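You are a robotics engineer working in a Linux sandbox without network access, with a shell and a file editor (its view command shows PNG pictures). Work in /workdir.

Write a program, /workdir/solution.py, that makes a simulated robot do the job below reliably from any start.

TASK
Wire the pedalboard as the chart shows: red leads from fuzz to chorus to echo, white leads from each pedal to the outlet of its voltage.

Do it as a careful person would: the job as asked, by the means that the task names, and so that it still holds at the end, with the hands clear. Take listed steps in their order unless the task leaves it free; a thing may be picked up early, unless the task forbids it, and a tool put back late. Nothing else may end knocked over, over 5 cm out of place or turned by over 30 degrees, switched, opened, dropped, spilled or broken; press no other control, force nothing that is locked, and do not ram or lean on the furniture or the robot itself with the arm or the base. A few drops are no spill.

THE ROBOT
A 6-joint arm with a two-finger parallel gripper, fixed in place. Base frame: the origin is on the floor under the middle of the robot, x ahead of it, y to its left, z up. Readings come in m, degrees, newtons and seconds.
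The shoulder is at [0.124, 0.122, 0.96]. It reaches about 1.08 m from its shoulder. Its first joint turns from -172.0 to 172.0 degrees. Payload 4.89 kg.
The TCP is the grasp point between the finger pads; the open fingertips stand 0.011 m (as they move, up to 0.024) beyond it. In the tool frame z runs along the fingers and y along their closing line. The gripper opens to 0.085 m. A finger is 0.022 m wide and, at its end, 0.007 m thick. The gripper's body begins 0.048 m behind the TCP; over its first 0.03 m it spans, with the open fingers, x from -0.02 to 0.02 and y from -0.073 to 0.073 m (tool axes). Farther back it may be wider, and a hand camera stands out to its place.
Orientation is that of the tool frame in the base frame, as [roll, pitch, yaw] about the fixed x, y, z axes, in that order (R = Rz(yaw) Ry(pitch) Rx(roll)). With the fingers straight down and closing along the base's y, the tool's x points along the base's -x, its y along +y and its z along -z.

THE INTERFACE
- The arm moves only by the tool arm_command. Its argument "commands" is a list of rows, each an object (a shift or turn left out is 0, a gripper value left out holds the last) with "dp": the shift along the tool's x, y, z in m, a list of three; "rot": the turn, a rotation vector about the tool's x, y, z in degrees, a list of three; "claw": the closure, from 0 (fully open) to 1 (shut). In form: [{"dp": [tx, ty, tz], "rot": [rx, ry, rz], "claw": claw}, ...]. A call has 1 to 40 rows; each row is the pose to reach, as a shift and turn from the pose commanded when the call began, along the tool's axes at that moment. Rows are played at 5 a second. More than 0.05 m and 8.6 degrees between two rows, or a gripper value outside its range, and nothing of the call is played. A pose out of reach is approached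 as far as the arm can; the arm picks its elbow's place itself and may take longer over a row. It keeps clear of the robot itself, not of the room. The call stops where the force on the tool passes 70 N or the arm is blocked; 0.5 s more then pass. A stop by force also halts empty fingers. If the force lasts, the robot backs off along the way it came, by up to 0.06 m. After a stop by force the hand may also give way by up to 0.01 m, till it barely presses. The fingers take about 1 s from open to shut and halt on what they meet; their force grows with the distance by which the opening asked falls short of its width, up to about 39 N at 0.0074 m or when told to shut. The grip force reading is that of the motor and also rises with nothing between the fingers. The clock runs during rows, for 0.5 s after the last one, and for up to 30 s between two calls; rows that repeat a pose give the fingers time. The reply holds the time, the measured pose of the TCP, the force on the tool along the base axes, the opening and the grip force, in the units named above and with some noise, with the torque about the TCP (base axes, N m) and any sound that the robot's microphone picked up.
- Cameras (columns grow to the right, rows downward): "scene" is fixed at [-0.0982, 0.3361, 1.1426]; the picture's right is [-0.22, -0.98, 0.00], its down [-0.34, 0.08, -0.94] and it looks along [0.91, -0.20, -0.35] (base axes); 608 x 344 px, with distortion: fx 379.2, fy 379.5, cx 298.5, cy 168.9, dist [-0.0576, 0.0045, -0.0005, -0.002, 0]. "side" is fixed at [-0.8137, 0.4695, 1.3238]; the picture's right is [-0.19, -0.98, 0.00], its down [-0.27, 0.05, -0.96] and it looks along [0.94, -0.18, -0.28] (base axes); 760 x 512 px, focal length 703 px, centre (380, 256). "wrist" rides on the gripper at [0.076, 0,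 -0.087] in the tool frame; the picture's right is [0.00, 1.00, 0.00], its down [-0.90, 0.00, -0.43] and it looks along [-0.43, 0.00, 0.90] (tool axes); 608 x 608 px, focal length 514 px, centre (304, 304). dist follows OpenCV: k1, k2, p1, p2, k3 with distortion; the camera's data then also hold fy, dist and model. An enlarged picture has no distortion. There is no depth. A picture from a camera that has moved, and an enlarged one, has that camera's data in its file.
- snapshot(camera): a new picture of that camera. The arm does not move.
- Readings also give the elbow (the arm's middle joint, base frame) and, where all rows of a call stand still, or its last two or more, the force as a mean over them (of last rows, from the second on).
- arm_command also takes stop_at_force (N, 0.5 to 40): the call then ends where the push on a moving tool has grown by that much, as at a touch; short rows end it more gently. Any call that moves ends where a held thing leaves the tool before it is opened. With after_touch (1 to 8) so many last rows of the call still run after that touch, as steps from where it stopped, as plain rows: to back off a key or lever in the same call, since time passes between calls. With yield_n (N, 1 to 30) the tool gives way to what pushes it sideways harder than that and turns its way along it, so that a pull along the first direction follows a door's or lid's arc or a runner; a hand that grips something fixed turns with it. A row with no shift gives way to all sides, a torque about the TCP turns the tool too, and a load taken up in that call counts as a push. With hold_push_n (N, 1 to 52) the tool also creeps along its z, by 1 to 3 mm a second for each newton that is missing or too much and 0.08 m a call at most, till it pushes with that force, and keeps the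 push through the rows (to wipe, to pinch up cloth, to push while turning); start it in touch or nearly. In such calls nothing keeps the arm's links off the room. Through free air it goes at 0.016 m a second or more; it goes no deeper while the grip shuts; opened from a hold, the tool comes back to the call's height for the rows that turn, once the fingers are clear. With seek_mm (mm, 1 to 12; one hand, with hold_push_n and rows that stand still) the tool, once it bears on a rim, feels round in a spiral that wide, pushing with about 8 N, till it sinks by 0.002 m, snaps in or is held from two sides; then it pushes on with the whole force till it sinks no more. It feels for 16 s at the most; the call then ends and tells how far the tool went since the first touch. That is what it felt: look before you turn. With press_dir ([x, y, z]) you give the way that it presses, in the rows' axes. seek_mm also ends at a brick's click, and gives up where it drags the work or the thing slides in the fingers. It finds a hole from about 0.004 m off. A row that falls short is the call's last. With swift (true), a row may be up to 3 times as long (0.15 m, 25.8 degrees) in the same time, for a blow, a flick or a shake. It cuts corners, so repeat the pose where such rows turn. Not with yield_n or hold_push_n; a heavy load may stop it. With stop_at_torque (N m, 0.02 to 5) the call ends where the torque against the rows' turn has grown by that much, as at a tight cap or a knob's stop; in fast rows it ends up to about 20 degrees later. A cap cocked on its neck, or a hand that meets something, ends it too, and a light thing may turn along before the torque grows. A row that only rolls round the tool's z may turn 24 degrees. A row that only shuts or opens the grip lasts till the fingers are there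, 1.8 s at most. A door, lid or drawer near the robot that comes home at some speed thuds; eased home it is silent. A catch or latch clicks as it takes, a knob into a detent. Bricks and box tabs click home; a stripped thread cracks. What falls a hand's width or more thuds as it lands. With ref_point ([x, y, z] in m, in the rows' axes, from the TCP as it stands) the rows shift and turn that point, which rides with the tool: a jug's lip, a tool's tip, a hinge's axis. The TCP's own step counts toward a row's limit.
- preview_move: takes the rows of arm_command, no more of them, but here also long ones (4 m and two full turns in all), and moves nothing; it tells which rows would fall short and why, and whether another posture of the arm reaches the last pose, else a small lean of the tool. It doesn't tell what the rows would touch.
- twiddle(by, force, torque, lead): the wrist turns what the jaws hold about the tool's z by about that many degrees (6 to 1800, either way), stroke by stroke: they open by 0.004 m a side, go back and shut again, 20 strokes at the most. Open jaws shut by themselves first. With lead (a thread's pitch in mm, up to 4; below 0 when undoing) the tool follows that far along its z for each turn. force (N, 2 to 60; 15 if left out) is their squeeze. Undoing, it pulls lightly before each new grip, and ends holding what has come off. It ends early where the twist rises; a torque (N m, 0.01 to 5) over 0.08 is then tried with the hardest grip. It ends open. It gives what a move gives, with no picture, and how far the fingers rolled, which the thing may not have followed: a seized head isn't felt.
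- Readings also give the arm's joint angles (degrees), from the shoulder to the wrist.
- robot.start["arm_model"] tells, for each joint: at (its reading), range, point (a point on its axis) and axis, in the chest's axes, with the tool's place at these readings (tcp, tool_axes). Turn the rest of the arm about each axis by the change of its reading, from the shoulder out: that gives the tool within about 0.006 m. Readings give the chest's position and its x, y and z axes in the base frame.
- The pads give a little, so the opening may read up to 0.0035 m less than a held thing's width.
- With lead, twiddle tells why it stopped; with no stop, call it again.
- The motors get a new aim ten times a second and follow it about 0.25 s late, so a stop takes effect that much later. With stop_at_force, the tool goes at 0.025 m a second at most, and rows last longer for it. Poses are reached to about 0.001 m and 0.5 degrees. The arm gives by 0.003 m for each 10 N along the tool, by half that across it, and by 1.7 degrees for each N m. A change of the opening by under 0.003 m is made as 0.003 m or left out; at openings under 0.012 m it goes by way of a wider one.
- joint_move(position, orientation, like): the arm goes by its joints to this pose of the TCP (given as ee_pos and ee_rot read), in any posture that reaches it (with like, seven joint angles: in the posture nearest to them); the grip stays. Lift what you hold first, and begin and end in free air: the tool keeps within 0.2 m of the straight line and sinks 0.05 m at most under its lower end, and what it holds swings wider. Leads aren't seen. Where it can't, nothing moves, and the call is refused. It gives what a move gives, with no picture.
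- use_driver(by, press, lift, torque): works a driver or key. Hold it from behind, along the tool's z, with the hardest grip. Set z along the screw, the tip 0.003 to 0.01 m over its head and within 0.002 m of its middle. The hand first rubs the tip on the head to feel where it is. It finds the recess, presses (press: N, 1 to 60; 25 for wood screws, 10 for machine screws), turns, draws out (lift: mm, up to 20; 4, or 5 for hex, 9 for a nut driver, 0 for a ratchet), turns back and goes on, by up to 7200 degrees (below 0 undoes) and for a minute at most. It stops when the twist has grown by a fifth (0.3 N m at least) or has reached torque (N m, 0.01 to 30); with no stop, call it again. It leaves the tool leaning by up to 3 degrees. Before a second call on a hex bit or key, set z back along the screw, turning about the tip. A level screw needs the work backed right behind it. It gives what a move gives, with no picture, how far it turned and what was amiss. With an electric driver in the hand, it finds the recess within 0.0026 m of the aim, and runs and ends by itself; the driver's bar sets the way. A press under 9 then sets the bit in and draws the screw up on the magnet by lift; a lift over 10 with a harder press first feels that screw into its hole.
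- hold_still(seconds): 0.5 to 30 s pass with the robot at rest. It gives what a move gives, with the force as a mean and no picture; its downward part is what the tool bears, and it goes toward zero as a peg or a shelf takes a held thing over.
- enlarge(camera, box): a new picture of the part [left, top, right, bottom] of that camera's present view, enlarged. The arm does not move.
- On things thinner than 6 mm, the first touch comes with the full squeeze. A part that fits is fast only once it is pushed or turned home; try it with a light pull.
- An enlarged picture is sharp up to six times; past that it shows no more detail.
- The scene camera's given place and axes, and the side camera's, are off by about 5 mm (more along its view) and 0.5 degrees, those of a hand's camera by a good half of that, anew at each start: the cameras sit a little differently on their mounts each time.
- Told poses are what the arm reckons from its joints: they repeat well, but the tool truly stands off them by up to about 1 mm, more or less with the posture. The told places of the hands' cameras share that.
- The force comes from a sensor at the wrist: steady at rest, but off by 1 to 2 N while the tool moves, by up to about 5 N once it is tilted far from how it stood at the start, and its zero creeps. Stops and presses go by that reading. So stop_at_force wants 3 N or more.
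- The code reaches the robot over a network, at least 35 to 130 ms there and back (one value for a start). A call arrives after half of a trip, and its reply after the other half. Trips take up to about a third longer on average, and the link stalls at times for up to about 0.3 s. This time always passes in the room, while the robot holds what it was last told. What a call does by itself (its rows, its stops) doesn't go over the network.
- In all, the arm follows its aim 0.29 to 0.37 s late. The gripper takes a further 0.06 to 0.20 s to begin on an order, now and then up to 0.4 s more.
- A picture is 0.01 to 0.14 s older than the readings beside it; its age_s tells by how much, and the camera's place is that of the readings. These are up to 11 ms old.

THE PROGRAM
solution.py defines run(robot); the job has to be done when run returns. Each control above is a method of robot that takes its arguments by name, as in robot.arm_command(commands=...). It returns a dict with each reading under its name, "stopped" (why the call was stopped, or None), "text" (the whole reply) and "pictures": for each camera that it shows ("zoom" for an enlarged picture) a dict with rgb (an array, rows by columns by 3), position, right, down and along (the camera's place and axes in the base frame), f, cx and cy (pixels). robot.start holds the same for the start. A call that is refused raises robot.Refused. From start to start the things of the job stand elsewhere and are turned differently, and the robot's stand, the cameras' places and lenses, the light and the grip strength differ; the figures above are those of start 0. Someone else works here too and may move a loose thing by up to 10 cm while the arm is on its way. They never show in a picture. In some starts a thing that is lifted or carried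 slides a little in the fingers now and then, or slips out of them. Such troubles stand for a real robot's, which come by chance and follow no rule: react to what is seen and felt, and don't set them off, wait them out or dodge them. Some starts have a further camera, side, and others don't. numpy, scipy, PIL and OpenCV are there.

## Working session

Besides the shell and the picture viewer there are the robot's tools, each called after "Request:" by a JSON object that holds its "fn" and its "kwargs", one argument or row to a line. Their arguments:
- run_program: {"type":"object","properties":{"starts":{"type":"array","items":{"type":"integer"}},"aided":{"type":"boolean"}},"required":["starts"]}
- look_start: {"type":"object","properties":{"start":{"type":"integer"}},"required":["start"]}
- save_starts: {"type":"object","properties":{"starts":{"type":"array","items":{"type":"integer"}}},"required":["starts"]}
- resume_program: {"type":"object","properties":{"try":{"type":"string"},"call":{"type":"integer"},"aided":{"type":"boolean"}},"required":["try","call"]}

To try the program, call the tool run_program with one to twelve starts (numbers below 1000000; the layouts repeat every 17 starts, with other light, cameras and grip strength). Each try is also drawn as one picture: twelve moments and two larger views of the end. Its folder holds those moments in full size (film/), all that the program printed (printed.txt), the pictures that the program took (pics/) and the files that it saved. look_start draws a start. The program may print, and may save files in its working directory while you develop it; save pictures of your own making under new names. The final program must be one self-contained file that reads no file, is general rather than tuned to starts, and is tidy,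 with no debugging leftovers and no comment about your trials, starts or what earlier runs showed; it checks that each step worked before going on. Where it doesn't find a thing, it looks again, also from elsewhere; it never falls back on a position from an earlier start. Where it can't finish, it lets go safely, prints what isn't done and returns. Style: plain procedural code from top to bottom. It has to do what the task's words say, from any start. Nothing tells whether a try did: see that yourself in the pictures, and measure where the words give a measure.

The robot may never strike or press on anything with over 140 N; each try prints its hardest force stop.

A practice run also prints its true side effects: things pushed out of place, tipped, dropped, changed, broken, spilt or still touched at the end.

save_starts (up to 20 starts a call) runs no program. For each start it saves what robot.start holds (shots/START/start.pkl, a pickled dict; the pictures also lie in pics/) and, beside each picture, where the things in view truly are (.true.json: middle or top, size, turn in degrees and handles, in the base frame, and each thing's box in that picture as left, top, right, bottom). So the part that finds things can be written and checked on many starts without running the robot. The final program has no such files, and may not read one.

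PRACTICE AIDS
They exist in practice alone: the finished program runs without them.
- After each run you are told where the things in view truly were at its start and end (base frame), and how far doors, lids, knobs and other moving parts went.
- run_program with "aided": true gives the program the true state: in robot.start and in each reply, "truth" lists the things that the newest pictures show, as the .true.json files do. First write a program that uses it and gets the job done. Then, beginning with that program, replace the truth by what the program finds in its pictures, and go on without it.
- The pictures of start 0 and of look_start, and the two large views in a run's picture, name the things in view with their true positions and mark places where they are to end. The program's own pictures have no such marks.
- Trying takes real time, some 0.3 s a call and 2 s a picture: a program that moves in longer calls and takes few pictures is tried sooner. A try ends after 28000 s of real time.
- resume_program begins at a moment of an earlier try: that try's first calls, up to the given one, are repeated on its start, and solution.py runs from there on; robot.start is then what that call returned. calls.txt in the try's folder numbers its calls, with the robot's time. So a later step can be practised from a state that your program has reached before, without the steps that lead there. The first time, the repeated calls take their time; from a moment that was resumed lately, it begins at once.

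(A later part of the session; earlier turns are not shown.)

```bash
cd /workdir; cat src/p3_board.py src/p4_leads.py; cat tmp/t5.py tmp/collect.py
```

```text
# ---------------------------------------------------------------- the pedalboard

def fit_outlines(view, board):
    """Shift and turn the board till the three pedals' outlines cover their colours in the view."""
    colours = pedal_colours(view.rgb)
    corners = np.array(list(itertools.product((-0.055, 0.055), (0.0, 0.13), (0.022, BOX_TOP))))

    def moved(change):
        return Record(yaw=board.yaw + change[2], origin=from_board(board, [change[0], change[1], 0]))

    def cover(change):
        total = 0.0
        for k, box in enumerate(("fuzz", "chorus", "echo")):
            outline = project(view, from_board(moved(change), corners + [BOXES[box], 0, 0]))
            mask = np.zeros(colours.shape[:2], np.uint8)
            cv2.fillConvexPoly(mask, cv2.convexHull(np.int32(outline * 16)), 1, shift=4)
            total += colours[..., k][mask > 0].sum() - 0.15 * np.count_nonzero(mask)
        return total

    best = np.zeros(3)
    for size in (0.02, 0.01, 0.005, 0.002):
        steps = np.vstack([np.zeros(3), np.eye(3), -np.eye(3)]) * [size, size, 200 * size]
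        for _ in range(6):
            choice = int(np.argmax([cover(best + step) for step in steps]))
            best = best + steps[choice]
            if choice == 0:
                break
    return moved(best)


def roundness(patch, cell, radius):
    """For each place in the patch: how much of the disc round it is made of concentric rings."""
    reach = int(radius / cell)
    ring = (np.hypot(*np.mgrid[-reach:reach + 1, -reach:reach + 1]) * cell / 0.0005).astype(int)
    rings = [np.float32(ring == k) for k in range(int(radius / 0.0005))]
    patch = np.sqrt(patch.astype(np.float32))
    sums = [cv2.filter2D(patch, -1, kernel) for kernel in rings]
    disc = sum(rings)
    flat = sum(sums) ** 2 / disc.sum()
    explained = sum(total ** 2 / kernel.sum() for total, kernel in zip(sums, rings)) - flat
    spread = cv2.filter2D(patch ** 2, -1, disc) - flat
    return explained.sum(-1) / (spread.sum(-1) + 0.05 * disc.sum())


def peak(scores, near, reach):
    """Highest score within reach of the cell near, and its place to a fraction of a cell."""
    low = np.maximum(np.array(near) - reach, 1)
    high = np.minimum(np.array(near) + reach + 1, np.array(scores.shape) - 1)
    part = scores[low[0]:high[0], low[1]:high[1]]
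    row, column = np.unravel_index(part.argmax(), part.shape) + low
    place = []
    for index, (a, b, c) in ((row, scores[row - 1:row + 2, column]), (column, scores[row, column - 1:column + 2])):
        place.append(index + np.clip(0.5 * (a - c) / min(a - 2 * b + c, -1e-9), -0.5, 0.5))
    return float(scores[row, column]), place


def spot_jacks(view, board, jacks, doubt, radius=0.0095):
    """Where the view shows these jacks of one box on the plane of its face: {jack: place in board axes}."""
    cell = 0.00025
    places = np.array([jack_place(jack) for jack in jacks])
    rim = doubt + radius + 0.003
    xs = np.arange(places[0, 0] - rim, places[-1, 0] + rim, cell)
    zs = JACK_HEIGHT + np.arange(-rim, rim, cell)
    grid = plane(board.origin, board_axes(board)[:, 0], UP, xs, zs)
    scores = roundness(sample(view.rgb, project(view, grid)), cell, radius)
    offsets = np.rint((places[:, 0] - places[0, 0]) / cell).astype(int)
    together = sum(np.roll(cv2.dilate(scores, np.ones((5, 5))), -offset, axis=1) for offset in offsets)
    row, column = np.rint(peak(together, [int(rim / cell)] * 2, int(doubt / cell))[1]).astype(int)
    found = {}
    for jack, offset in zip(jacks, offsets):
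        score, place = peak(scores, [row, column + offset], 8)
        if score > 0.35:
            found[jack] = np.array([xs[0] + place[1] * cell, 0.0, zs[0] + place[0] * cell])
    return found


def adjust(job, sightings, with_mount):
    """Fit the board's place, and the hand camera's seat if asked, to (picture, jack, pixel) sightings."""
    board, mount = job.board, job.mount

    def unpack(x):
        return Record(origin=board.origin + x[:3], yaw=board.yaw + np.degrees(x[3])), x[4:] if with_mount else mount

    def misses(x):
        moved, seat = unpack(x)
        views = {id(picture): make_view(picture, seat) for picture, _, _ in sightings}
        gaps = [project(views[id(picture)], from_board(moved, jack_place(jack))) - pixel
                for picture, jack, pixel in sightings]
        return np.r_[np.ravel(gaps) / 1.5, seat[:3] / 0.002, seat[3:] / 0.004,
                     (moved.origin[2] - BENCH_HEIGHT) / 0.0007, x[3] / 0.05]

    fit = least_squares(misses, np.r_[np.zeros(4), mount if with_mount else []], loss="soft_l1", x_scale=0.001)
    job.board, job.mount = unpack(fit.x)
    return 1.5 * float(np.median(np.abs(fit.fun[:2 * len(sightings)])))


def label(view, board, place):
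    """The lettering over a jack, as a small grey picture."""
    grid = plane(from_board(board, place), board_axes(board)[:, 0], UP,
                 np.arange(-0.016, 0.016, 0.0003), np.arange(0.009, 0.023, 0.0003))
    return sample(view.rgb, project(view, grid)).min(-1).astype(np.float32)


def survey_faces(job, with_mount):
    """Look at each box's face from close by and refine the board. Returns the labels that were read."""
    sightings, labels = [], {}
    tours = [("chorus", 0, 28, 0.29), ("echo", 22, 30, 0.20), ("chorus", -30, 15, 0.18), ("chorus", 0, 32, 0.19),
             ("supply", 30, 15, 0.18), ("supply", 0, 32, 0.19), ("fuzz", -22, 30, 0.20)]
    for box, turn, pitch, distance in tours:
        target = from_board(job.board, jack_place((box, 0)))
        poses = [camera_pose(target, distance, job.board.yaw + turn * share, pitch - less)
                 for less in (0, 10, -10) for share in (1, 0, -1)]
        pose = next((pose for pose in poses if reachable(job, *pose)), None)
        if pose is None:
            continue
        travel(job, pose, opening=0.085, height=0.12)
        view = look(job)
        found = spot_jacks(view, job.board, [(box, k) for k in (-1, 0, 1)], 0.008 if sightings else 0.03)
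        sightings += [(view.picture, jack, project(view, from_board(job.board, place))) for jack, place in found.items()]
        if len(found) == 3 and (pitch > 20 or (box, 0) not in labels):
            labels.update({jack: label(view, job.board, place) for jack, place in found.items()})
        if len(sightings) >= 2:
            adjust(job, sightings, False)
    if len({jack[0] for _, jack, _ in sightings}) < 3 or adjust(job, sightings, with_mount) > 3:
        raise Trouble("the jacks are not where the pedals seem to be")
    return labels


def find_board(job, with_mount):
    """Find the pedalboard with the fixed camera or by sweeping the hand camera, then measure it closely."""
    for bearing in (None, 15, -25, 55, -65):
        views = [make_view(job.robot.snapshot(camera="scene")["pictures"]["scene"])]
        if bearing is not None:
            travel(job, (0.5 * heading(bearing) + UP * (BENCH_HEIGHT + 0.5), (bearing, 0, 0)), opening=0.085)
            views.append(look(job))
        board = find_board_roughly(views)
        for _ in range(3):
            if board is None:
                break
            travel(job, overhead_pose(job, board, 0.0), opening=0.085)
            view = look(job)
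            before, board = board, find_board_roughly([view])
            if board is not None and np.linalg.norm(board.origin - before.origin) < 0.08:
                job.board = fit_outlines(view, board)
                try:
                    return survey_faces(job, with_mount)
                except Trouble as trouble:
                    print(trouble)
                    break
    raise Trouble("the pedalboard was not found")


def plan_wiring(labels):
    """The leads to lay as (colour, jack, jack), from the labels: OUT to the next IN, like voltage to like."""
    if len(labels) < len(JACKS):
        raise Trouble("not all labels could be read")
    pedals = ("fuzz", "chorus", "echo")

    def width(jack):
        ink = labels[jack][4:-4].max(0)
        return np.ptp(np.nonzero(ink > (ink.min() + ink.max()) / 2)[0])

    def likeness(pedal, k):
        return cv2.matchTemplate(labels["supply", k], labels[pedal, 0][3:-3, 4:-4], cv2.TM_CCOEFF_NORMED).max()

    out = {pedal: max((-1, 1), key=lambda k: width((pedal, k))) for pedal in pedals}
    outlets = max(itertools.permutations((-1, 0, 1)), key=lambda order: sum(map(likeness, pedals, order)))
    outlet = dict(zip(pedals, outlets))
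    return ([("red", (a, out[a]), (b, -out[b])) for a, b in zip(pedals, pedals[1:])]
            + [("white", (pedal, 0), ("supply", outlet[pedal])) for pedal in ("chorus", "echo", "fuzz")])


# ---------------------------------------------------------------- the leads

def bench_map(board, views, centre, size, cell):
    """Views taken from one spot, redrawn as one view straight down, with masks of the red and white leads."""
    axes = board_axes(board) * [1, -1, -1]
    position = np.mean([view.position for view in views], axis=0)
    corner = np.r_[centre[:2], board.origin[2] + 0.005] - axes[:, :2] @ size / 2
    grid = plane(corner, axes[:, 0], axes[:, 1], np.arange(0, size[0], cell), np.arange(0, size[1], cell))
    local = (corner - position) @ axes
    top = Record(position=position, axes=axes, f=local[2] / cell, centre=-local[:2] / cell, k1=0.0, cell=cell)
    blocked = np.zeros(grid.shape[:2], np.uint8)
    corners = from_board(board, list(itertools.product((-0.292, 0.292), (-0.002, 0.15), (0.0, 0.022)))
                         + list(itertools.product((-0.27, 0.27), (-0.002, 0.13), (BOX_TOP + 0.002,))))
    cv2.fillConvexPoly(blocked, cv2.convexHull(np.int32(project(top, corners))), 1)
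    top.rgb, inside = np.zeros(grid.shape, np.uint8), np.zeros(grid.shape[:2], np.float32)
    ratio = np.ones(grid.shape[:2], np.float32)
    for view in views:
        pixels = project(view, grid)
        rgb = sample(view.rgb, pixels)
        margin = np.minimum(pixels, np.array(view.rgb.shape[1::-1]) - 1 - pixels).min(-1).astype(np.float32)
        pale = cv2.GaussianBlur(rgb.min(-1), (0, 0), 0.6)
        usable = (margin > 0) & (blocked == 0) & (redness(rgb) < 0.2)
        ground = np.where(usable, pale, np.median(pale[usable]) if usable.any() else 1).astype(np.uint8)
        ground = cv2.medianBlur(ground, int(0.02 / cell) * 2 + 1)
        better = margin > inside
        top.rgb[better], inside[better] = rgb[better], margin[better]
        ratio[better] = (pale / np.maximum(ground, 40.0))[better]
    top.seen = (inside > 1) & (blocked == 0)
    rise = np.where(top.seen, ratio - 1, 0)
    crest = cv2.dilate(rise, np.ones((int(0.002 / cell) * 2 + 1,) * 2))
    top.masks = {"red": np.float32(redness(top.rgb) * top.seen),
                 "white": np.float32(np.clip((rise - 0.07) / (np.clip(crest, 0.28, 0.9) - 0.07), 0, 1))}
    return top


def redness(rgb):
    red, green, blue = cv2.split(cv2.GaussianBlur(rgb, (0, 0), 0.6).astype(np.float32))
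    return np.clip(((red - green - np.maximum(green - blue, 0)) / (red + 15) - 0.12) / 0.45, 0, 1)


def plug_pattern(colour):
    """Points in a plug's own plane, and weights that add up to 1 where a mask shows just that plug."""
    lead = LEADS[colour]
    x, y = np.mgrid[-0.036:0.03:0.001, -0.0105:0.0106:0.00075].reshape(2, -1)
    y_off, front = np.abs(y), x - lead.half
    parts = [((np.abs(x) < lead.half) & (y_off < lead.radius), 0.8),
             ((x < -lead.half) & (x > -lead.back - 0.008) & (y_off < lead.cable), 0.2),
             ((np.abs(x) < lead.half) & (y_off > lead.radius) & (y_off < lead.radius + 0.003), -0.3),
             ((x < -lead.half - 0.002) & (x > -lead.back) & (y_off > 0.005) & (y_off < 0.008), -0.12),
             ((front > 0) & (front < 0.007) & (y_off < lead.radius) & (y_off > 0.003 * (colour == "white")), -0.3),
             ((front > 0.012) & (front < 0.017) & (y_off < 0.003), -0.12)]
    weights = sum(part * share / max(part.sum(), 1) for part, share in parts)
    return np.c_[x, y][weights != 0], weights[weights != 0]


def fit_plug(top, colour, place, yaw, reach):
    """The plug that fits the mask best near this place and heading."""
    points, weights = plug_pattern(colour)
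    mask = np.minimum(1.4 * top.masks[colour], 1)
    best = np.array([place[0], place[1], yaw])
    for size in (reach, reach / 2, reach / 4, reach / 8, reach / 16):
        tries = best + np.array(list(itertools.product((0, -1, 1), repeat=3))) * [size, size, 3000 * size]
        ahead = np.array([heading(angle) for angle in tries[:, 2]])[:, None]
        spots = (np.c_[tries[:, :2], np.full(len(tries), place[2])][:, None]
                 + points[:, :1] * ahead + points[:, 1:] * np.cross(UP, ahead))
        scores = sample(mask, project(top, spots)) @ weights
        best = tries[scores.argmax()]
    return Record(colour=colour, place=np.r_[best[:2], place[2]], yaw=wrap(best[2]), score=float(scores.max()), jack=None)


def find_plugs(top, board, colour):
    """The likely loose plugs of one colour, best first."""
    coarse = 0.0014
    mask = cv2.resize(np.minimum(1.4 * top.masks[colour], 1), None, fx=top.cell / coarse, fy=top.cell / coarse,
                      interpolation=cv2.INTER_AREA)
    points, weights = plug_pattern(colour)
    yaws, scores = np.arange(0, 360, 10), []
    for yaw in yaws:
        spots = (points[:, :1] * heading(yaw) + points[:, 1:] * heading(yaw + 90)) @ top.axes[:, :2]
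        kernel = np.zeros((57, 57), np.float32)
        np.add.at(kernel, tuple(np.rint(spots[:, ::-1] / coarse + 28).astype(int).T), weights)
        scores.append(cv2.filter2D(mask, -1, kernel, borderType=cv2.BORDER_CONSTANT))
    best, which, plugs = np.max(scores, axis=0), np.argmax(scores, axis=0), []
    for _ in range(2 * LEADS[colour].count + 6):
        row, column = np.unravel_index(best.argmax(), best.shape)
        if best[row, column] < 0.42:
            break
        cv2.circle(best, (int(column), int(row)), 6, 0, -1)
        place = unproject(top, (np.array([column, row]) + 0.5) * coarse / top.cell - 0.5,
                          board.origin[2] + LEADS[colour].radius)
        plugs.append(fit_plug(top, colour, place, yaws[which[row, column]], 0.002))
    kept = []
    for plug in sorted(plugs, key=lambda plug: -plug.score):
        gaps = [(plug.place - other.place) / [1, 1, 1] for other in kept]
        if plug.score > 0.5 and all(abs(gap @ heading(other.yaw)) > 1.6 * LEADS[colour].half
                                    or abs(gap @ heading(other.yaw + 90)) > 0.009 for gap, other in zip(gaps, kept)):
            kept.append(plug)
    return kept


def unproject(view, pixel, height):
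    sight = view.axes @ np.r_[(pixel - view.centre) / view.f, 1]
    return view.position + sight * (height - view.position[2]) / sight[2]


def seated_plug(board, colour, jack):
    return Record(colour=colour, place=from_board(board, jack_place(jack) - [0, LEADS[colour].half, 0]),
                  yaw=board.yaw, score=1.0, jack=jack)


def cable_root(plug):
    return plug.place - LEADS[plug.colour].back * heading(plug.yaw)


def trace(top, board, plug, ends, length):
    """Follow the cable out of a plug. Returns {index of an end: (cost, path)}, under None how far it shows."""
    lead, stride = LEADS[plug.colour], 0.004
    other = top.masks["white" if plug.colour == "red" else "red"]
    own = cv2.GaussianBlur(top.masks[plug.colour], (0, 0), 0.0007 / top.cell)
    likely = np.maximum(own, np.where(top.seen, 0.6 * cv2.dilate(other, np.ones((3, 3))), 0.35)).astype(np.float32)
    turns = np.array([-24, -16, -10, -6, -3, 0, 3, 6, 10, 16, 24.0])
    floor, root = board.origin[2] + lead.cable, cable_root(plug)
    places = root + np.array([-0.001, 0, 0.001])[:, None] * heading(plug.yaw + 90)
    yaws, costs = np.full(3, plug.yaw + 180), np.zeros(3)
    history, best_costs, arrivals = [(places, None)], [0.0], {}
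    for count in range(1, int(length / stride) + 10):
        fall = min(count * stride / (DROOP if plug.jack else 0.03), 1)
        height = root[2] + (floor - root[2]) * fall ** 2 * (3 - 2 * fall)
        parents = np.repeat(np.arange(len(yaws)), len(turns))
        yaws = (yaws[:, None] + turns).ravel()
        drop = np.clip(height - places[0, 2], -0.9 * stride, 0.9 * stride)
        run = np.sqrt(stride ** 2 - drop ** 2)
        ahead = np.c_[run * np.cos(np.radians(yaws)), run * np.sin(np.radians(yaws)), np.full(len(yaws), drop)]
        places = places[parents] + ahead
        shown = sample(likely, project(top, np.stack([places, places - ahead / 2], axis=1)))
        costs = (costs[:, None] + (turns / 9) ** 2).ravel() + 4 * ((1 - shown) ** 2).sum(1)
        order = np.argsort(costs)
        order = order[costs[order] < costs[order[0]] + 45]
        keys = (np.floor(places[order, :2] / 0.0009) @ [1e7, 1e3]) + np.floor(yaws[order] % 360 / 3)
        order = order[np.sort(np.unique(keys, return_index=True)[1])][:1500]
        places, yaws, costs = places[order], yaws[order], costs[order]
        history.append((places, parents[order]))
        best_costs.append(costs[0])
        for index, end in enumerate(ends):
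            gap = (cable_root(end) - places)[:, :2]
            along, aside = gap @ heading(end.yaw)[:2], gap @ heading(end.yaw + 90)[:2]
            surplus = (count * stride + along - length) / (0.008 if plug.jack else 0.003)
            total = (costs + (aside / 0.001) ** 2 + (wrap(yaws - end.yaw) / 12) ** 2 + 8 * np.log1p(surplus ** 2 / 4)
                     + (best_costs[-1] / count + 0.3) * max(length / stride - count, 0)
                     + 1e4 * ((along < 0) | (along > stride)))
            if end is not plug and total.min() < arrivals.get(index, (500,))[0]:
                arrivals[index] = (total.min(), count, total.argmin())
    lost = np.nonzero(np.array(best_costs[6:]) - best_costs[:-6] > 22)[0]
    arrivals[None] = (0.0, lost[0] + 2 if len(lost) else int(length / stride), 0)
    paths = {}
    for index, (cost, count, state) in arrivals.items():
        path = []
        for places, parents in history[count::-1]:
            path.append(places[state])
            state = None if parents is None else parents[state]
        paths[index] = (cost, np.array(path[::-1]))
    return paths


def pair_plugs(top, board, colour, seated, wanted):
    """Sort the plugs of one colour into leads: records of two plugs, the path between them and a margin of trust.

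    seated are plugs whose other end is still loose; an end that is not found is None."""
    lost = 170.0
    plugs = seated + find_plugs(top, board, colour)[:2 * wanted - len(seated) + 3]
    traces = [trace(top, board, plug, plugs, LEADS[colour].length) for plug in plugs]
    links = {}
    for a, b in itertools.permutations(range(len(plugs)), 2):
        if b in traces[a] and not plugs[b].jack:
            cost = traces[a][b][0] + 80 * (2 - plugs[a].score - plugs[b].score)
            if cost < links.get((b, a), np.inf):
                links.pop((b, a), None)
                links[a, b] = cost
    links.update({(a, None): lost + 80 * (1 - plug.score) for a, plug in enumerate(plugs)})
    choices = []
    for count in range(wanted + 1):
        for choice in itertools.combinations(links, count):
            used = [index for link in choice for index in link if index is not None]
            if len(set(used)) == len(used) and set(range(len(seated))) <= set(used):
                choices.append((sum(map(links.get, choice)) + (wanted - count) * (lost + 40), choice))
    choices.sort(key=lambda choice: choice[0])
    leads = []
    for a, b in choices[0][1]:
        rival = next((cost for cost, choice in choices if (a, b) not in choice), np.inf)
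        leads.append(Record(plugs=[plugs[a], None if b is None else plugs[b]], path=traces[a][b][1],
                            cost=links[a, b], margin=rival - choices[0][0]))
    return leads
import sys,pickle,time,glob
for f in ('p1_core','p2_arm','p3_board','p4_leads'): exec(open(f'src/{f}.py').read())
ims=[]
for r in sorted(glob.glob('runs/008_*'),key=lambda s:int(s.split('start')[1])):
    d=pickle.load(open(r+'/data.pkl','rb'))
    b=Record(origin=d['board'][0]-[0,0,0.001],yaw=d['board'][1])
    t=time.time()
    top=bench_map(b,[make_view(p,d['mount']) for p in d['pan']],from_board(b,[0,-0.125,0]),np.array([1.0,0.44]),0.0007)
    im=np.dstack([top.masks['red']*255,top.masks['white']*200,top.masks['white']*200+(~top.seen)*50]).astype(np.uint8)
    T=d['truth'];P=[(i,np.array(x['centre'])) for i,x in enumerate(T) if 'plug' in x['name']]
    print(r.split('start')[1],round(time.time()-t,1))
    for col in LEADS:
        print('  scores',[round(p.score,2) for p in find_plugs(top,b,col)])
        for L in pair_plugs(top,b,col,[],LEADS[col].count):
            ids=[];er=[]
            for p in L.plugs:
                if p is None: ids.append(None);continue
                k=LEADS[col];c=p.place+heading(p.yaw)*(k.half+k.pin-k.back)/2
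                i,q=min(P,key=lambda z:np.linalg.norm(z[1]-c));ids.append(i);er.append((round(1000*(c-q)@heading(p.yaw),1),round(1000*(c-q)@heading(p.yaw+90),1)))
                cv2.arrowedLine(im,tuple(np.int32(project(top,p.place))),tuple(np.int32(project(top,p.place+0.04*heading(p.yaw)))),(255,255,0),2)
            ln=np.linalg.norm(np.diff(np.vstack([L.path]+([cable_root(L.plugs[1])] if L.plugs[1] else [])),axis=0),axis=1).sum()
            print('    ',col,ids,'ok' if None not in ids and abs(ids[0]-ids[1])==1 else 'BAD',round(ln,4),round(L.cost),round(L.margin),[(float(a),float(c)) for a,c in er])
            cv2.polylines(im,[np.int32(project(top,L.path))],False,(0,0,255),1)
    print('   t',round(time.time()-t,1))
    ims.append(cv2.resize(im,(950,418),interpolation=cv2.INTER_AREA))
cv2.imwrite('tmp/a.png',np.vstack([np.hstack(ims[i:i+2]) for i in range(0,10,2)])[:,:,::-1])

import pickle, time
def run(robot):
    job = new_job(robot)
    data = {'truth': robot.start['truth'], 'adj': []}
    global adjust
    real = adjust
    def spy(job, s, m):
        r = real(job, s, m)
        if m: data['adj'] = [(dict(p), j, x) for p, j, x in s]; print(len(s), round(r, 2), (job.board.origin + 0.075 * heading(job.board.yaw)).round(4), round(job.board.yaw, 2), (job.mount * 1000).round(1))
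        return r
    adjust = spy
    labels = find_board(job, True)
    data['labels'] = labels; data['board'] = (job.board.origin, job.board.yaw); data['mount'] = job.mount
    print([(a, b[1]) for _, a, b in plan_wiring(labels)] == [(('fuzz', 1), -1), (('chorus', 1), -1), (('chorus', 0), 1), (('echo', 0), 0), (('fuzz', 0), -1)])
    b = job.board
    pose = overhead_pose(job, b, 0.16)
    data['pan'] = []
    for ang, box in ((-SWING, (228, 30, 608, 410)), (SWING, (0, 30, 380, 410))):
        travel(job, swung(pose, heading(b.yaw), -ang))
        data['pan'].append(dict(look(job, box).picture))
    data['plugs'] = []
    T = robot.start['truth']
    for i in (2, 7, 11, 13):
        if i >= len(T) or 'plug' not in T[i]['name']: continue
        c = np.array(T[i]['centre']); side = np.sign(to_board(b, c)[0])
        for pitch in (-8, 2, 12, 22):
            pose = camera_pose(c, 0.24, b.yaw - 90 * side, pitch, 12)
            if reachable(job, *pose):
                travel(job, pose, opening=0.02)
                data['plugs'].append((T[i], dict(look(job, (154, 45, 454, 345)).picture), job.place, job.angles))
                break
    pickle.dump(data, open('data.pkl', 'wb'))
```

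View /workdir/tmp/a.png

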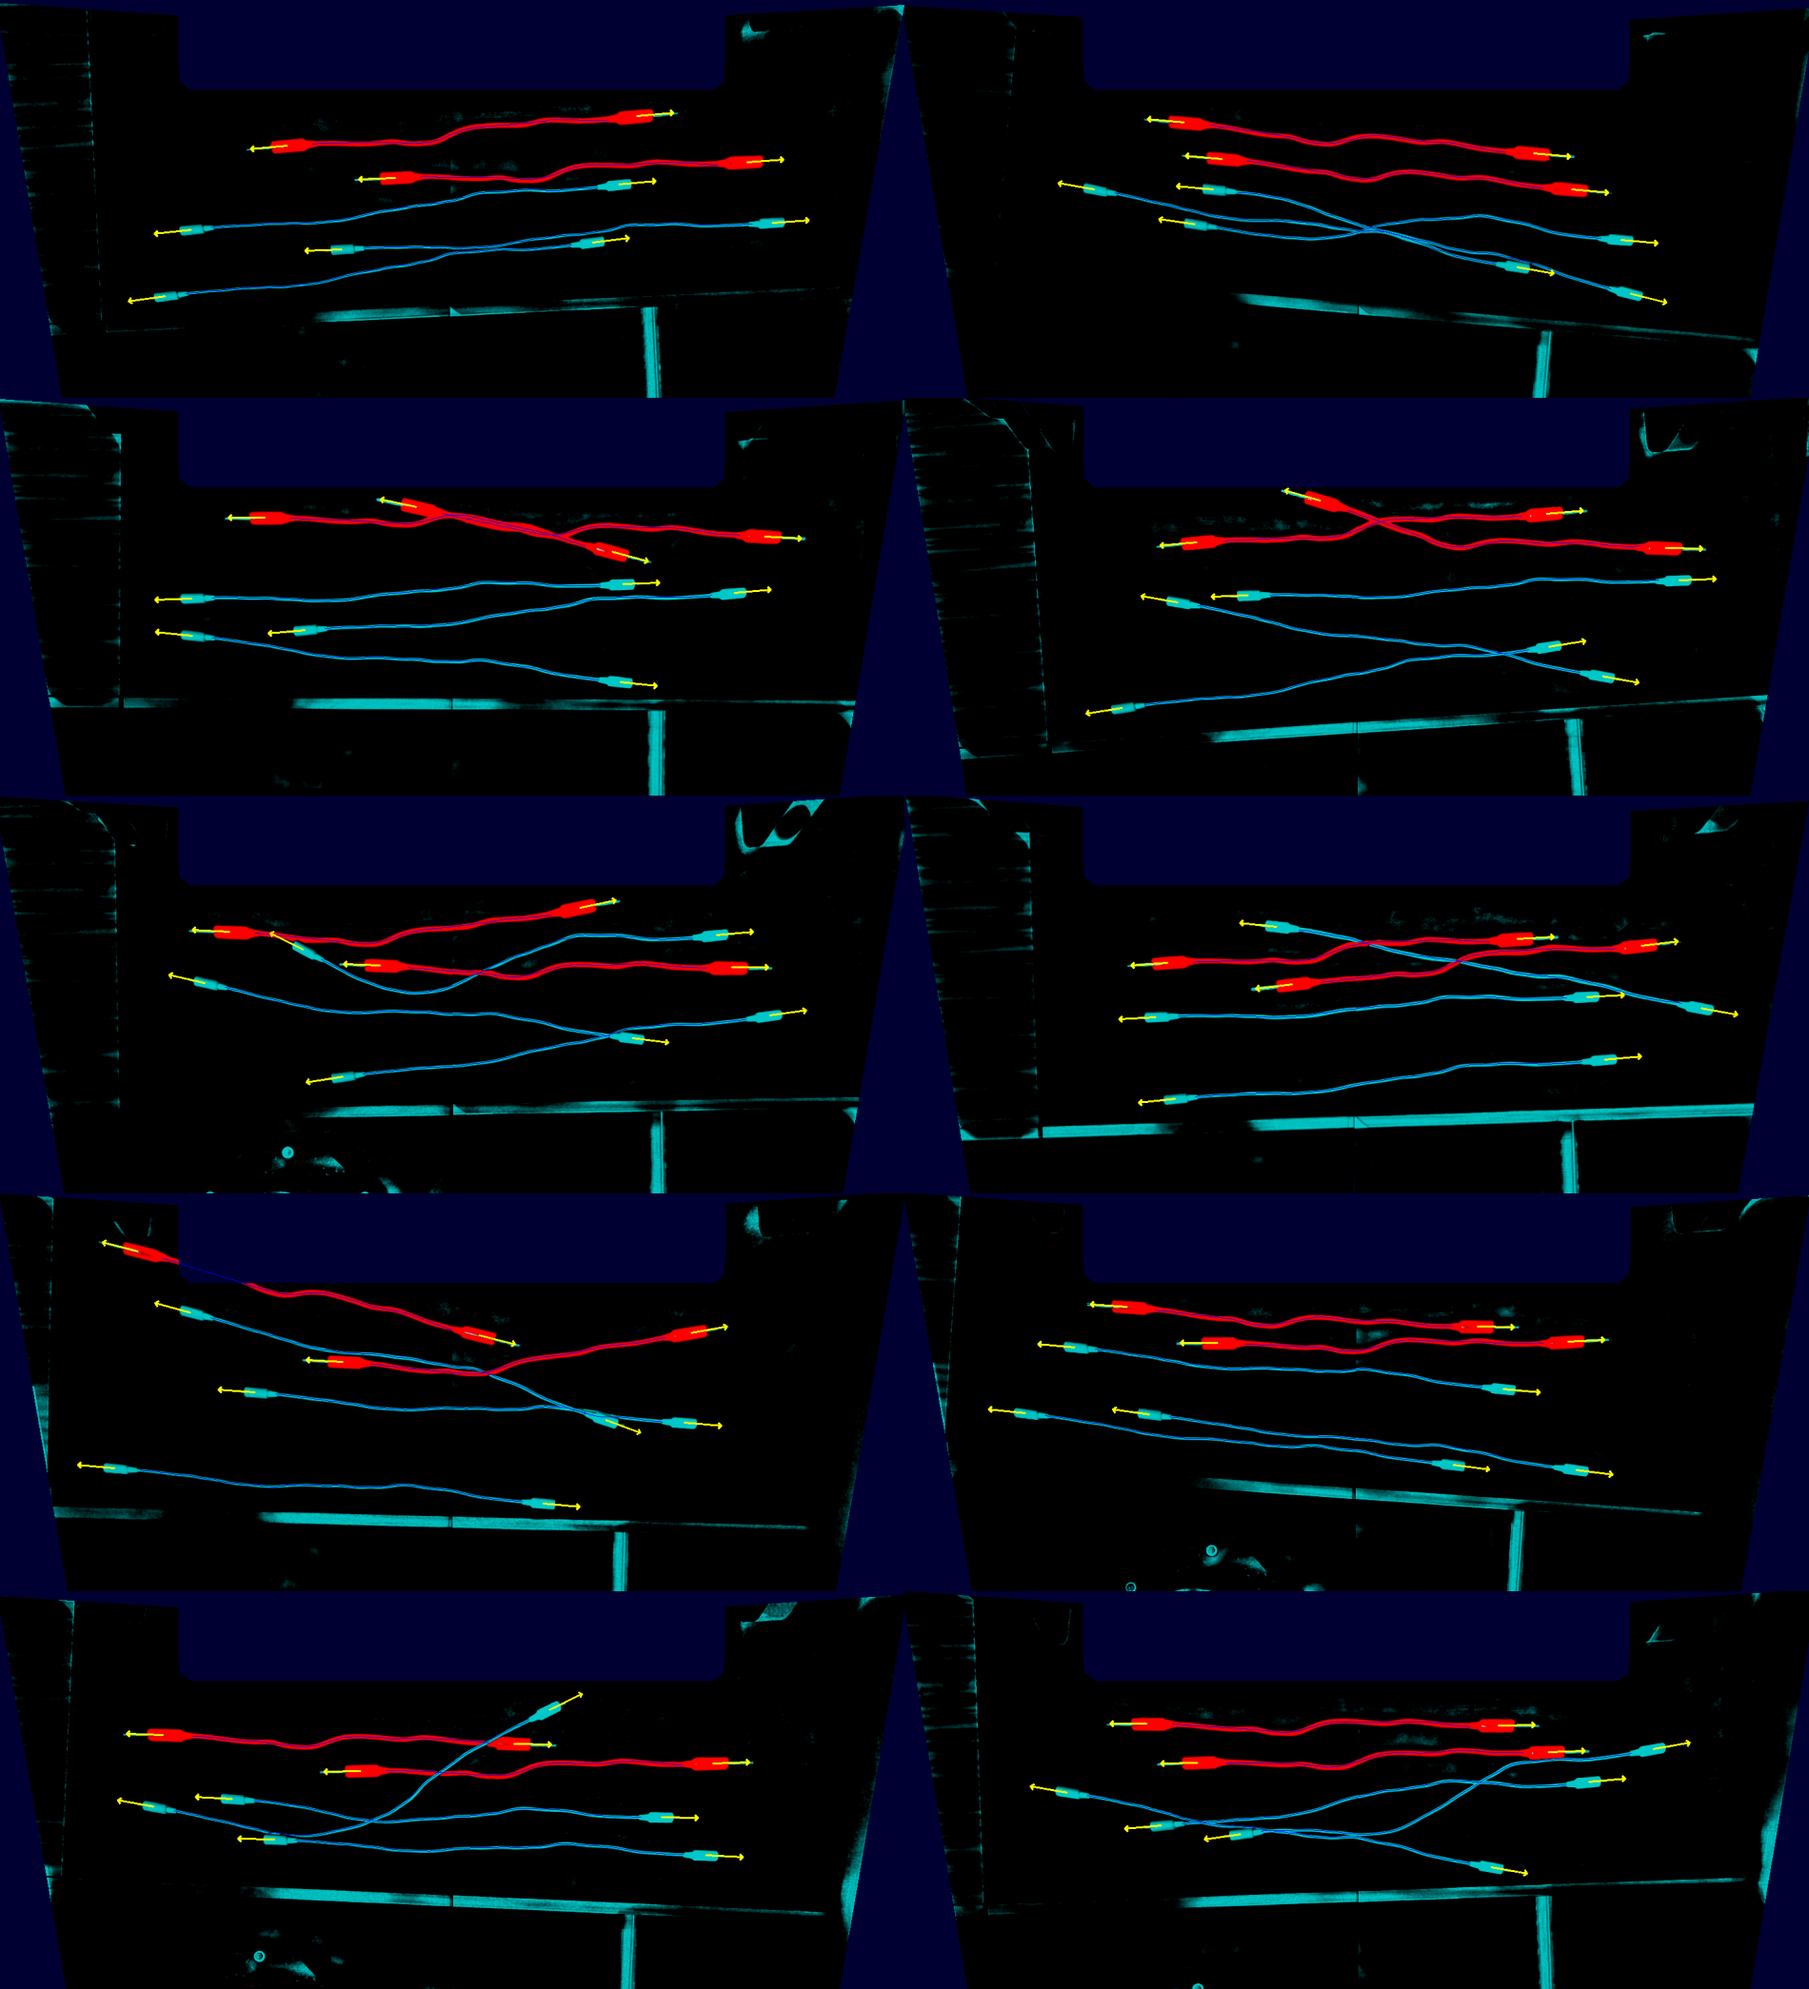

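```bash
cd /workdir; nproc; free -g; ls runs/005_start2 runs/005_start2/film; cat runs/005_start2/printed.txt | head -60; cat shots/0/pics/*wrist*.true.json | head -80
```

```text
2
               total        used        free      shared  buff/cache   available
Mem:               3           0           3           0           0           3
Swap:              0           0           0
runs/005_start2:
0a.pkl
0a.png
0b.pkl
0b.png
0c.pkl
0c.png
0d.pkl
0d.png
0ds.pkl
0ds.png
0e.pkl
0e.png
0f.pkl
0f.png
0g.pkl
0g.png
1a.pkl
1a.png
1b.pkl
1b.png
1c.pkl
1c.png
1d.pkl
1d.png
1ds.pkl
1ds.png
1e.pkl
1e.png
1f.pkl
1f.png
1g.pkl
1g.png
calls.txt
film
film.png
over.pkl
over.png
pics
printed.txt
solution.py

runs/005_start2/film:
00_0s.png
01_7s.png
02_13s.png
03_18s.png
04_18s.png
05_28s.png
06_42s.png
07_47s.png
08_49s.png
09_56s.png
10_63s.png
11_63s.png
move [0.3683 0.3356 0.8197] [0.3687, 0.3354, 0.82] [179.9, 20.0, -43.0] [-1.6, 0.4, 0.3] 0.0216 None [20.3, 14.0, 0.0, 127.9, 132.6, 72.3, -118.2] [] 2.91 5.0
move [0.3683 0.3356 0.7717] [0.3678, 0.3357, 0.7713] [179.9, 20.0, -43.0] [-1.8, 0.4, 0.5] 0.0216 None [20.3, 21.0, 0.0, 129.7, 141.4, 72.3, -118.1] [] 1.29 6.6
move [0.3683 0.3356 0.7497] [0.368, 0.336, 0.7663] [179.9, 20.0, -43.0] [-2.0, 0.1, 1.1] 0.0216 stopped in row 5: the force on the tool changed by as much as was asked; the commanded pose now lies on the row's line, as far along as the tool got [20.4, 21.8, 0.0, 129.8, 142.2, 72.3, -118.1] [] 0.69 8.2
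time_s: 8.2
ee_pos: [0.368, 0.336, 0.7663]
ee_rot: [179.9, 20.0, -43.0]
force: [-2.0, 0.1, 1.1]
moment: [-0.1, -0.24, 0.04]
grip_width: 0.0216
grip_force: 0.0
joint angles: [20.4, 21.8, 0.0, 129.8, 142.2, 72.3, -118.1]
elbow: [0.205, 0.0609, 1.355]
joints allow a turn about the tool's z of: [290.0, -50.0]
chest position: [0.0001, -0.0, 0.9601]
chest axes: [[1.0, 0.0, 0.0], [0.0, 1.0, 0.0], [0.0, 0.0, 1.0]]
stopped in row 5: the force on the tool changed by as much as was asked; the commanded pose now lies on the row's line, as far along as the tool got
move [0.368  0.336  0.7678] [0.3679, 0.336, 0.7674] [179.9, 20.0, -43.0] [-1.6, 0.4, 0.7] 0.0216 None [20.4, 21.6, 0.0, 129.8, 142.1, 72.3, -118.1] [] 0.74 9.4
time_s: 11.2
ee_pos: [0.3678, 0.3359, 0.7674]
ee_rot: [-179.6, 20.1, -42.8]
force: [-2.0, 0.6, 0.9]
mean force: [-1.93, 0.6, 0.53]
moment: [-0.11, -0.27, 0.03]
grip_width: 0.0124
grip_force: 31.0
joint angles: [20.2, 21.6, 0.0, 130.1, 142.6, 72.0, -118.3]
elbow: [0.2041, 0.0598, 1.3551]
joints allow a turn about the tool's z of: [290.0, -50.0]
chest position: [0.0001, -0.0, 0.9601]
chest axes: [[1.0, 0.0, 0.0], [0.0, 1.0, 0.0], [0.0, 0.0, 1.0]]
in hand [3.19672800e-03 7.08897669e-05 2.10778016e-02]
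move [0.3679 0.336  0.8274] [0.3684, 0.3361, 0.8275] [179.9, 20.0, -43.0] [-1.6, 0.2, -0.3] 0.0124 None [20.4, 13.0, 0.0, 127.5, 131.2, 72.3, -118.1] [] 2.11 12.9
    patch plug [0.356, 0.347, 0.807] 101.0 90
    patch plug [0.634, 0.066, 0.747] -135.0 90
    patch plug [0.437, 0.234, 0.746] 48.0 90
    patch plug [0.725, -0.047, 0.746] 47.0 90
    power plug [0.281, 0.317, 0.746] -133.0 90
    power plug [0.582, -0.028, 0.746] 126.0 89
    power plug [0.385, 0.2, 0.746] -151.0 90
    power plug [0.726, -0.092, 0.746] -141.0 90
    power plug [0.296, 0.228, 0.746] -138.0 90
    power plug [0.611, -0.123, 0.746] -138.0 90
    pedalboard [0.673, 0.215, 0.781] -47.0 0
move [0.4412 0.2418 0.8209] [0.4408, 0.2413, 0.8215] [-179.9, 19.9, -137.5] [-0.4, 1.5, -1.1] 0.0128 None [8.9, 11.6, 0.0, 143.7, 172.1, 79.2, -31.9] [] 6.51 16.6
move [0.4485 0.2486 0.8009] [0.4479, 0.2495, 0.8007] [-179.9, 19.9, -137.5] [-0.3, 1.0, -0.8] 0.0128 None [10.1, 17.0, 0.0, 142.7, 176.7, 79.5, -30.9] [] 2.58 18.1
    patch plug [0.46, 0.261, 0.78] 46.0 90
    patch plug [0.654, 0.051, 0.747] 60.0 90
    patch plug [0.437, 0.234, 0.746] 44.0 90
    patch plug [0.725, -0.047, 0.746] 47.0 90
    power plug [0.281, 0.317, 0.746] 38.0 90
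    power plug [0.582, -0.028, 0.746] 67.0 89
    power plug [0.385, 0.2, 0.746] -151.0 90
    power plug [0.726, -0.092, 0.746] -141.0 90
    power plug [0.296, 0.228, 0.746] -138.0 90
    power plug [0.611, -0.123, 0.746] -138.0 90
    pedalboard [0.673, 0.215, 0.781] -47.0 0
move [0.4853 0.2825 0.8009] [0.4584, 0.258, 0.8011] [-179.8, 19.9, -137.5] [-0.7, 1.4, -1.2] 0.0124 stopped in row 9: the force on the tool changed by as much as was asked; the commanded pose now lies on the row's line, as far along as the tool got [11.1, 18.0, 0.0, 140.6, 175.8, 79.9, -29.8] [] 4.96 20.8
time_s: 20.8
ee_pos: [0.4584, 0.258, 0.8011]
ee_rot: [-179.8, 19.9, -137.5]
{"time_s": 0.0, "things": [{"name": "patch lead", "centre": [0.753, 0.2, 0.743], "corners": [[0.632, 0.313, 0.747], [0.873, 0.087, 0.747], [0.873, 0.087, 0.747], [0.632, 0.313, 0.747]], "top_z": 0.747, "box": [543, 371, 608, 419]}, {"name": "patch plug", "centre": [0.606, 0.337, 0.746], "size": [0.013, 0.013, 0.076], "yaw": 49.0, "tilt": 90, "foot_top_z": [0.74, 0.753]}, {"name": "patch plug", "centre": [0.9, 0.063, 0.746], "size": [0.013, 0.013, 0.076], "yaw": 49.0, "tilt": 90, "foot_top_z": [0.74, 0.753], "box": [456, 460, 478, 484]}, {"name": "patch lead", "centre": [0.801, 0.083, 0.743], "corners": [[0.685, 0.2, 0.747], [0.918, -0.035, 0.747], [0.918, -0.035, 0.747], [0.685, 0.2, 0.747]], "top_z": 0.747, "box": [391, 311, 608, 477]}, {"name": "patch plug", "centre": [0.66, 0.225, 0.746], "size": [0.013, 0.013, 0.076], "yaw": 47.0, "tilt": 90, "foot_top_z": [0.74, 0.753]}, {"name": "patch plug", "centre": [0.943, -0.06, 0.746], "size": [0.013, 0.013, 0.076], "yaw": 47.0, "tilt": 90, "foot_top_z": [0.74, 0.753], "box": [340, 472, 393, 513]}, {"name": "power lead", "centre": [0.649, 0.19, 0.742], "corners": [[0.489, 0.333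, 0.746], [0.809, 0.046, 0.746], [0.809, 0.046, 0.746], [0.489, 0.333, 0.746]], "top_z": 0.746, "box": [482, 290, 608, 391]}, {"name": "power plug", "centre": [0.473, 0.347, 0.746], "size": [0.011, 0.011, 0.046], "yaw": -132.0, "tilt": 90, "foot_top_z": [0.74, 0.751]}, {"name": "power plug", "centre": [0.825, 0.033, 0.746], "size": [0.011, 0.011, 0.046], "yaw": -132.0, "tilt": 90, "foot_top_z": [0.74, 0.751], "box": [447, 387, 485, 419]}, {"name": "power lead", "centre": [0.738, 0.045, 0.742], "corners": [[0.584, 0.195, 0.746], [0.892, -0.105, 0.746], [0.892, -0.105, 0.746], [0.584, 0.195, 0.746]], "top_z": 0.746, "box": [326, 223, 608, 457]}, {"name": "power plug", "centre": [0.569, 0.209, 0.746], "size": [0.011, 0.011, 0.046], "yaw": -134.0, "tilt": 90, "foot_top_z": [0.74, 0.751]}, {"name": "power plug", "centre": [0.907, -0.12, 0.746], "size": [0.011, 0.011, 0.046], "yaw": -134.0, "tilt": 90, "foot_top_z": [0.74, 0.751], "box": [296, 453, 328, 480]}, {"name": "power lead", "centre": [0.579, 0.165, 0.742], "corners": [[0.416, 0.305, 0.746], [0.742, 0.025, 0.746], [0.742, 0.025, 0.746], [0.416, 0.305, 0.746]], "top_z": 0.746, "box": [469, 205, 608, 331]}, {"name": "power plug", "centre": [0.4, 0.319, 0.746], "size": [0.011, 0.011, 0.046], "yaw": -131.0, "tilt": 90, "foot_top_z": [0.74, 0.751]}, {"name": "power plug", "centre": [0.758, 0.012, 0.746], "size": [0.011, 0.011, 0.046], "yaw": -131.0, "tilt": 90, "foot_top_z": [0.74, 0.751], "box": [433, 327, 472, 362]}]}
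```

View /workdir/runs/005_start2/film.png

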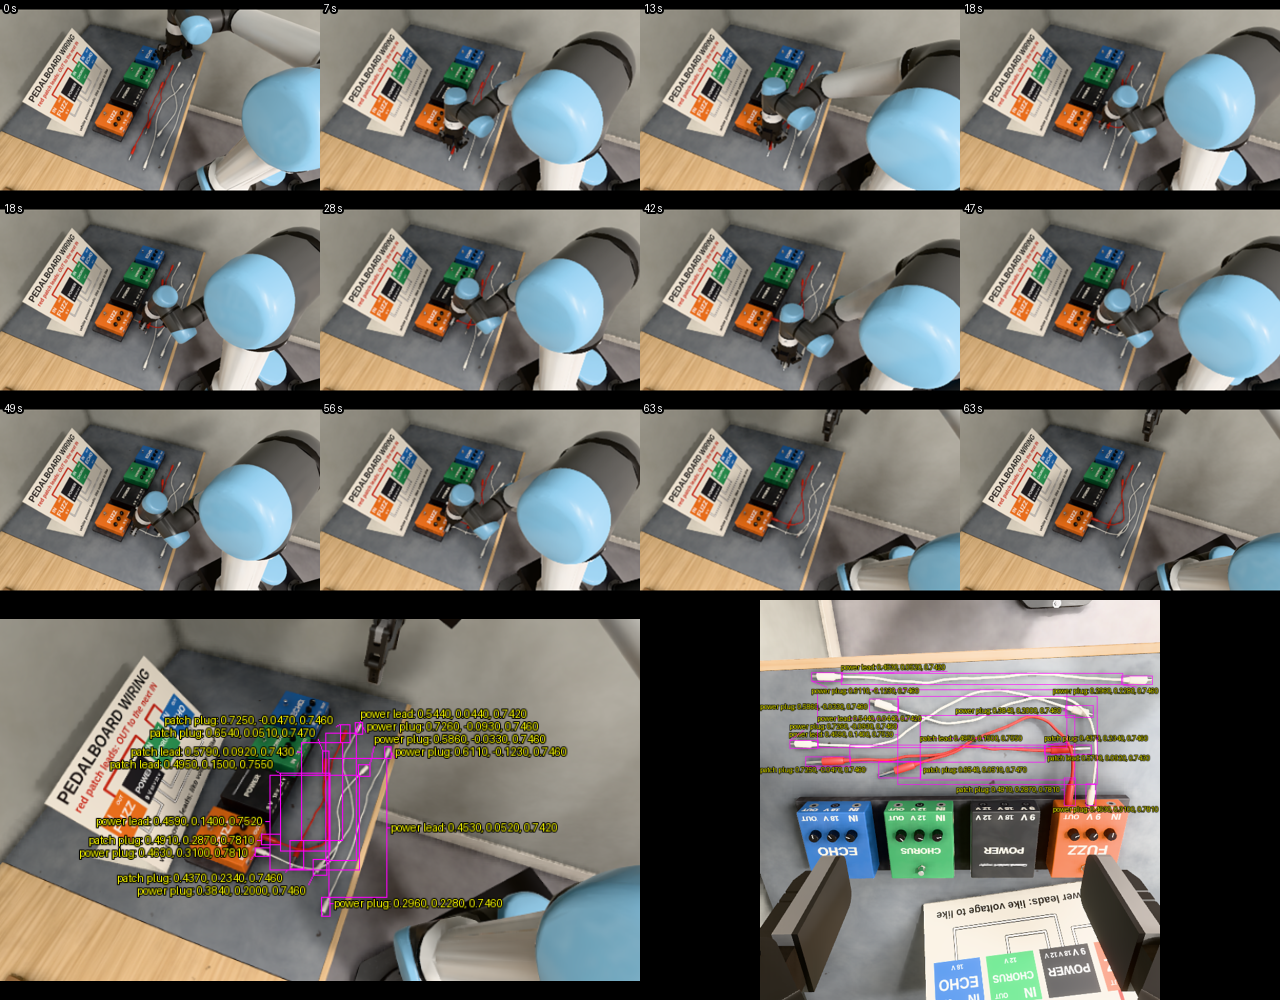

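```bash
cd /workdir; cat runs/005_start2/solution.py | tail -90; grep -n -i -E "snap|since|stopped|heard" runs/005_start2/printed.txt | cut -c1-400; cat tmp/mont.py
```

```text
import numpy as np, cv2, pickle, time
from scipy.spatial.transform import Rotation as Rot

def pose(r):
    return np.array(r['ee_pos'], float), Rot.from_euler('xyz', r['ee_rot'], degrees=True).as_matrix()

def tool(yaw, pitch=0.0):
    """fingers down, tool -x pointing along yaw; pitch>0 leans the fingers forward"""
    return Rot.from_euler('z', yaw, degrees=True).as_matrix() @ Rot.from_euler('y', -pitch, degrees=True).as_matrix() @ np.diag([-1., 1, -1])

class S: pass
def move(robot, p, R, claw=None, step=0.045, hold=0, **kw):
    p0, R0 = pose(S.r)
    dp = R0.T @ (np.array(p) - p0)
    rv = Rot.from_matrix(R0.T @ R).as_rotvec(degrees=True)
    n = int(max(1, np.ceil(np.linalg.norm(dp) / step), np.ceil(np.linalg.norm(rv) / 8)))
    rows = [{'dp': list(dp * k / n), 'rot': list(rv * k / n)} for k in range(1, n + 1)]
    rows += [dict(rows[-1]) for _ in range(hold)]
    if claw is not None:
        for w in rows: w['claw'] = claw
    t=time.time()
    S.r = robot.arm_command(commands=rows, **kw)
    print('move', np.round(p, 4), S.r['ee_pos'], S.r['ee_rot'], S.r['force'], S.r['grip_width'], S.r['stopped'], S.r['joint angles'], list(S.r.get('pictures', {})), round(time.time()-t,2), S.r['time_s'])
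    return S.r
def keep(name, pic):
    pickle.dump({'pic':dict(pic), 'ee_pos':S.r['ee_pos'], 'ee_rot':S.r['ee_rot'], 'truth':S.r.get('truth')}, open(name + '.pkl', 'wb'))
    cv2.imwrite(name + '.png', pic['rgb'][:, :, ::-1])
def snap(robot, name, cam='wrist'):
    r = robot.snapshot(camera=cam); keep(name, r['pictures'][cam]); return r
def plugs(r):
    for t in r['truth']:
        if 'lead' not in t['name']: print('   ', t['name'], t['centre'], t['yaw'], t['tilt'])
def run(robot):
    S.r = robot.start
    c = np.array([0.673, 0.215, 0.74]); yaw = 42.7
    n = np.array([np.cos(np.radians(yaw)), np.sin(np.radians(yaw)), 0]); u = np.array([n[1], -n[0], 0]); z = np.array([0, 0, 1.])
    for k, (ctr, py, off, ju, front, dia) in enumerate((([0.356, 0.347], 137, -0.012, -0.177, 0.050, .013), ([0.281, 0.317], 137, -0.002, -0.213, 0.025, .0114))):
        d = np.array([np.cos(np.radians(py)), np.sin(np.radians(py)), 0])
        g = np.array([*ctr, 0.74 + dia / 2]) + off * d
        R = tool(py, 20)
        tcp = g - 0.014 * R[:, 2]
        move(robot, tcp + 0.06 * z, R, claw=1 - 0.022 / 0.085, hold=3)
        move(robot, tcp + 0.012 * z, R, hold=2)
        snap(robot, f'{k}a')
        move(robot, tcp - 0.01 * z, R, stop_at_force=4, step=0.002)
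        print(S.r['text'])
        p, _ = pose(S.r)
        move(robot, p + 0.0015 * z, R, hold=1)
        p, _ = pose(S.r)
        S.r = robot.arm_command(commands=[{'claw': 1.0}] * 3); print(S.r['text'])
        snap(robot, f'{k}b')
        gt = R.T @ (g - p); print('in hand', gt)
        move(robot, p + 0.06 * z, R, hold=2)
        plugs(snap(robot, f'{k}c'))
        R = tool(yaw, 20)
        J = c + ju * u - 0.076 * n + 0.040 * z
        tcp = J - (front + 0.012) * n - R @ gt
        move(robot, tcp + 0.02 * z - 0.01 * n, R, hold=2)
        move(robot, tcp, R, hold=3)
        plugs(snap(robot, f'{k}d')); snap(robot, f'{k}ds', 'scene')
        move(robot, tcp + 0.05 * n, R, stop_at_force=5, step=0.002)
        print(S.r['text'])
        plugs(snap(robot, f'{k}e'))
        S.r = robot.arm_command(commands=[{}] * 10, hold_push_n=20, seek_mm=4, press_dir=list(R.T @ n)); print(S.r['text'])
        print('along', (pose(S.r)[0] - tcp) @ n, (pose(S.r)[0] - tcp) @ u, (pose(S.r)[0] - tcp) @ z)
        plugs(snap(robot, f'{k}f'))
        S.r = robot.arm_command(commands=[{'claw': 1 - 0.024 / 0.085}] * 3); print(S.r['text'])
        p, _ = pose(S.r)
        move(robot, p + 0.06 * z, R, hold=2)
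        plugs(snap(robot, f'{k}g'))
    move(robot, c - 0.25 * n + 0.46 * z, tool(yaw), claw=0, hold=2)
    snap(robot, 'over')
3:move [0.3683 0.3356 0.7497] [0.368, 0.336, 0.7663] [179.9, 20.0, -43.0] [-2.0, 0.1, 1.1] 0.0216 stopped in row 5: the force on the tool changed by as much as was asked; the commanded pose now lies on the row's line, as far along as the tool got [20.4, 21.8, 0.0, 129.8, 142.2, 72.3, -118.1] [] 0.69 8.2
16:stopped in row 5: the force on the tool changed by as much as was asked; the commanded pose now lies on the row's line, as far along as the tool got
57:move [0.4853 0.2825 0.8009] [0.4584, 0.258, 0.8011] [-179.8, 19.9, -137.5] [-0.7, 1.4, -1.2] 0.0124 stopped in row 9: the force on the tool changed by as much as was asked; the commanded pose now lies on the row's line, as far along as the tool got [11.1, 18.0, 0.0, 140.6, 175.8, 79.9, -29.8] [] 4.96 20.8
70:stopped in row 9: the force on the tool changed by as much as was asked; the commanded pose now lies on the row's line, as far along as the tool got
93:the tool went since the first touch: [0.0156, 0.0141, 0.0013]
96:heard: snap
97:stopped in row 10: it sank and bears again, or is held from two sides; the commanded pose is now the measured one
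137:move [0.286  0.3124 0.7489] [0.2861, 0.3119, 0.7664] [179.9, 19.9, -42.9] [-1.8, 0.2, 1.0] 0.0216 stopped in row 5: the force on the tool changed by as much as was asked; the commanded pose now lies on the row's line, as far along as the tool got [21.4, 14.9, 0.0, 142.3, 148.2, 72.2, -117.1] [] 1.22 38.8
150:stopped in row 5: the force on the tool changed by as much as was asked; the commanded pose now lies on the row's line, as far along as the tool got
191:move [0.4781 0.3256 0.8015] [0.4509, 0.2991, 0.8016] [-179.9, 20.1, -137.5] [1.2, -1.3, -0.4] 0.0112 stopped in row 9: the force on the tool changed by as much as was asked; the commanded pose now lies on the row's line, as far along as the tool got [17.3, 19.7, 0.0, 138.0, 176.1, 81.6, -23.8] [] 3.6 51.5
204:stopped in row 9: the force on the tool changed by as much as was asked; the commanded pose now lies on the row's line, as far along as the tool got
227:the tool went since the first touch: [0.0081, 0.0064, 0.0012]
230:heard: snap
231:stopped in row 10: it sank and bears again, or is held from two sides; the commanded pose is now the measured one
import pickle,numpy as np,cv2
for cam,name in (('scene','sc'),('wrist','wr'),('side','sd')):
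    ims=[]
    for i in range(17):
        d=pickle.load(open(f'shots/{i}/start.pkl','rb'))
        if cam not in d['pictures']: 
            print(i,'no',cam); continue
        im=d['pictures'][cam]['rgb'][:,:,::-1].copy()
        if cam=='scene': print(i,im.shape,d['ee_pos'],d['ee_rot'],d['pictures'][cam]['position'],d['pictures'][cam]['f'], d['pictures']['wrist']['f'], d['pictures']['wrist']['rgb'].shape,list(d['pictures']['wrist'].keys()))
        im=cv2.resize(im,(608,344) if cam=='scene' else (400,400) if cam=='wrist' else (608,410))
        cv2.putText(im,str(i),(5,25),0,1,(0,255,255),2)
        ims.append(im)
    n=3 if cam!='wrist' else 5
    while len(ims)%n: ims.append(ims[0]*0)
    cv2.imwrite(f'tmp/{name}.png',np.vstack([np.hstack(ims[i:i+n]) for i in range(0,len(ims),n)]))
```

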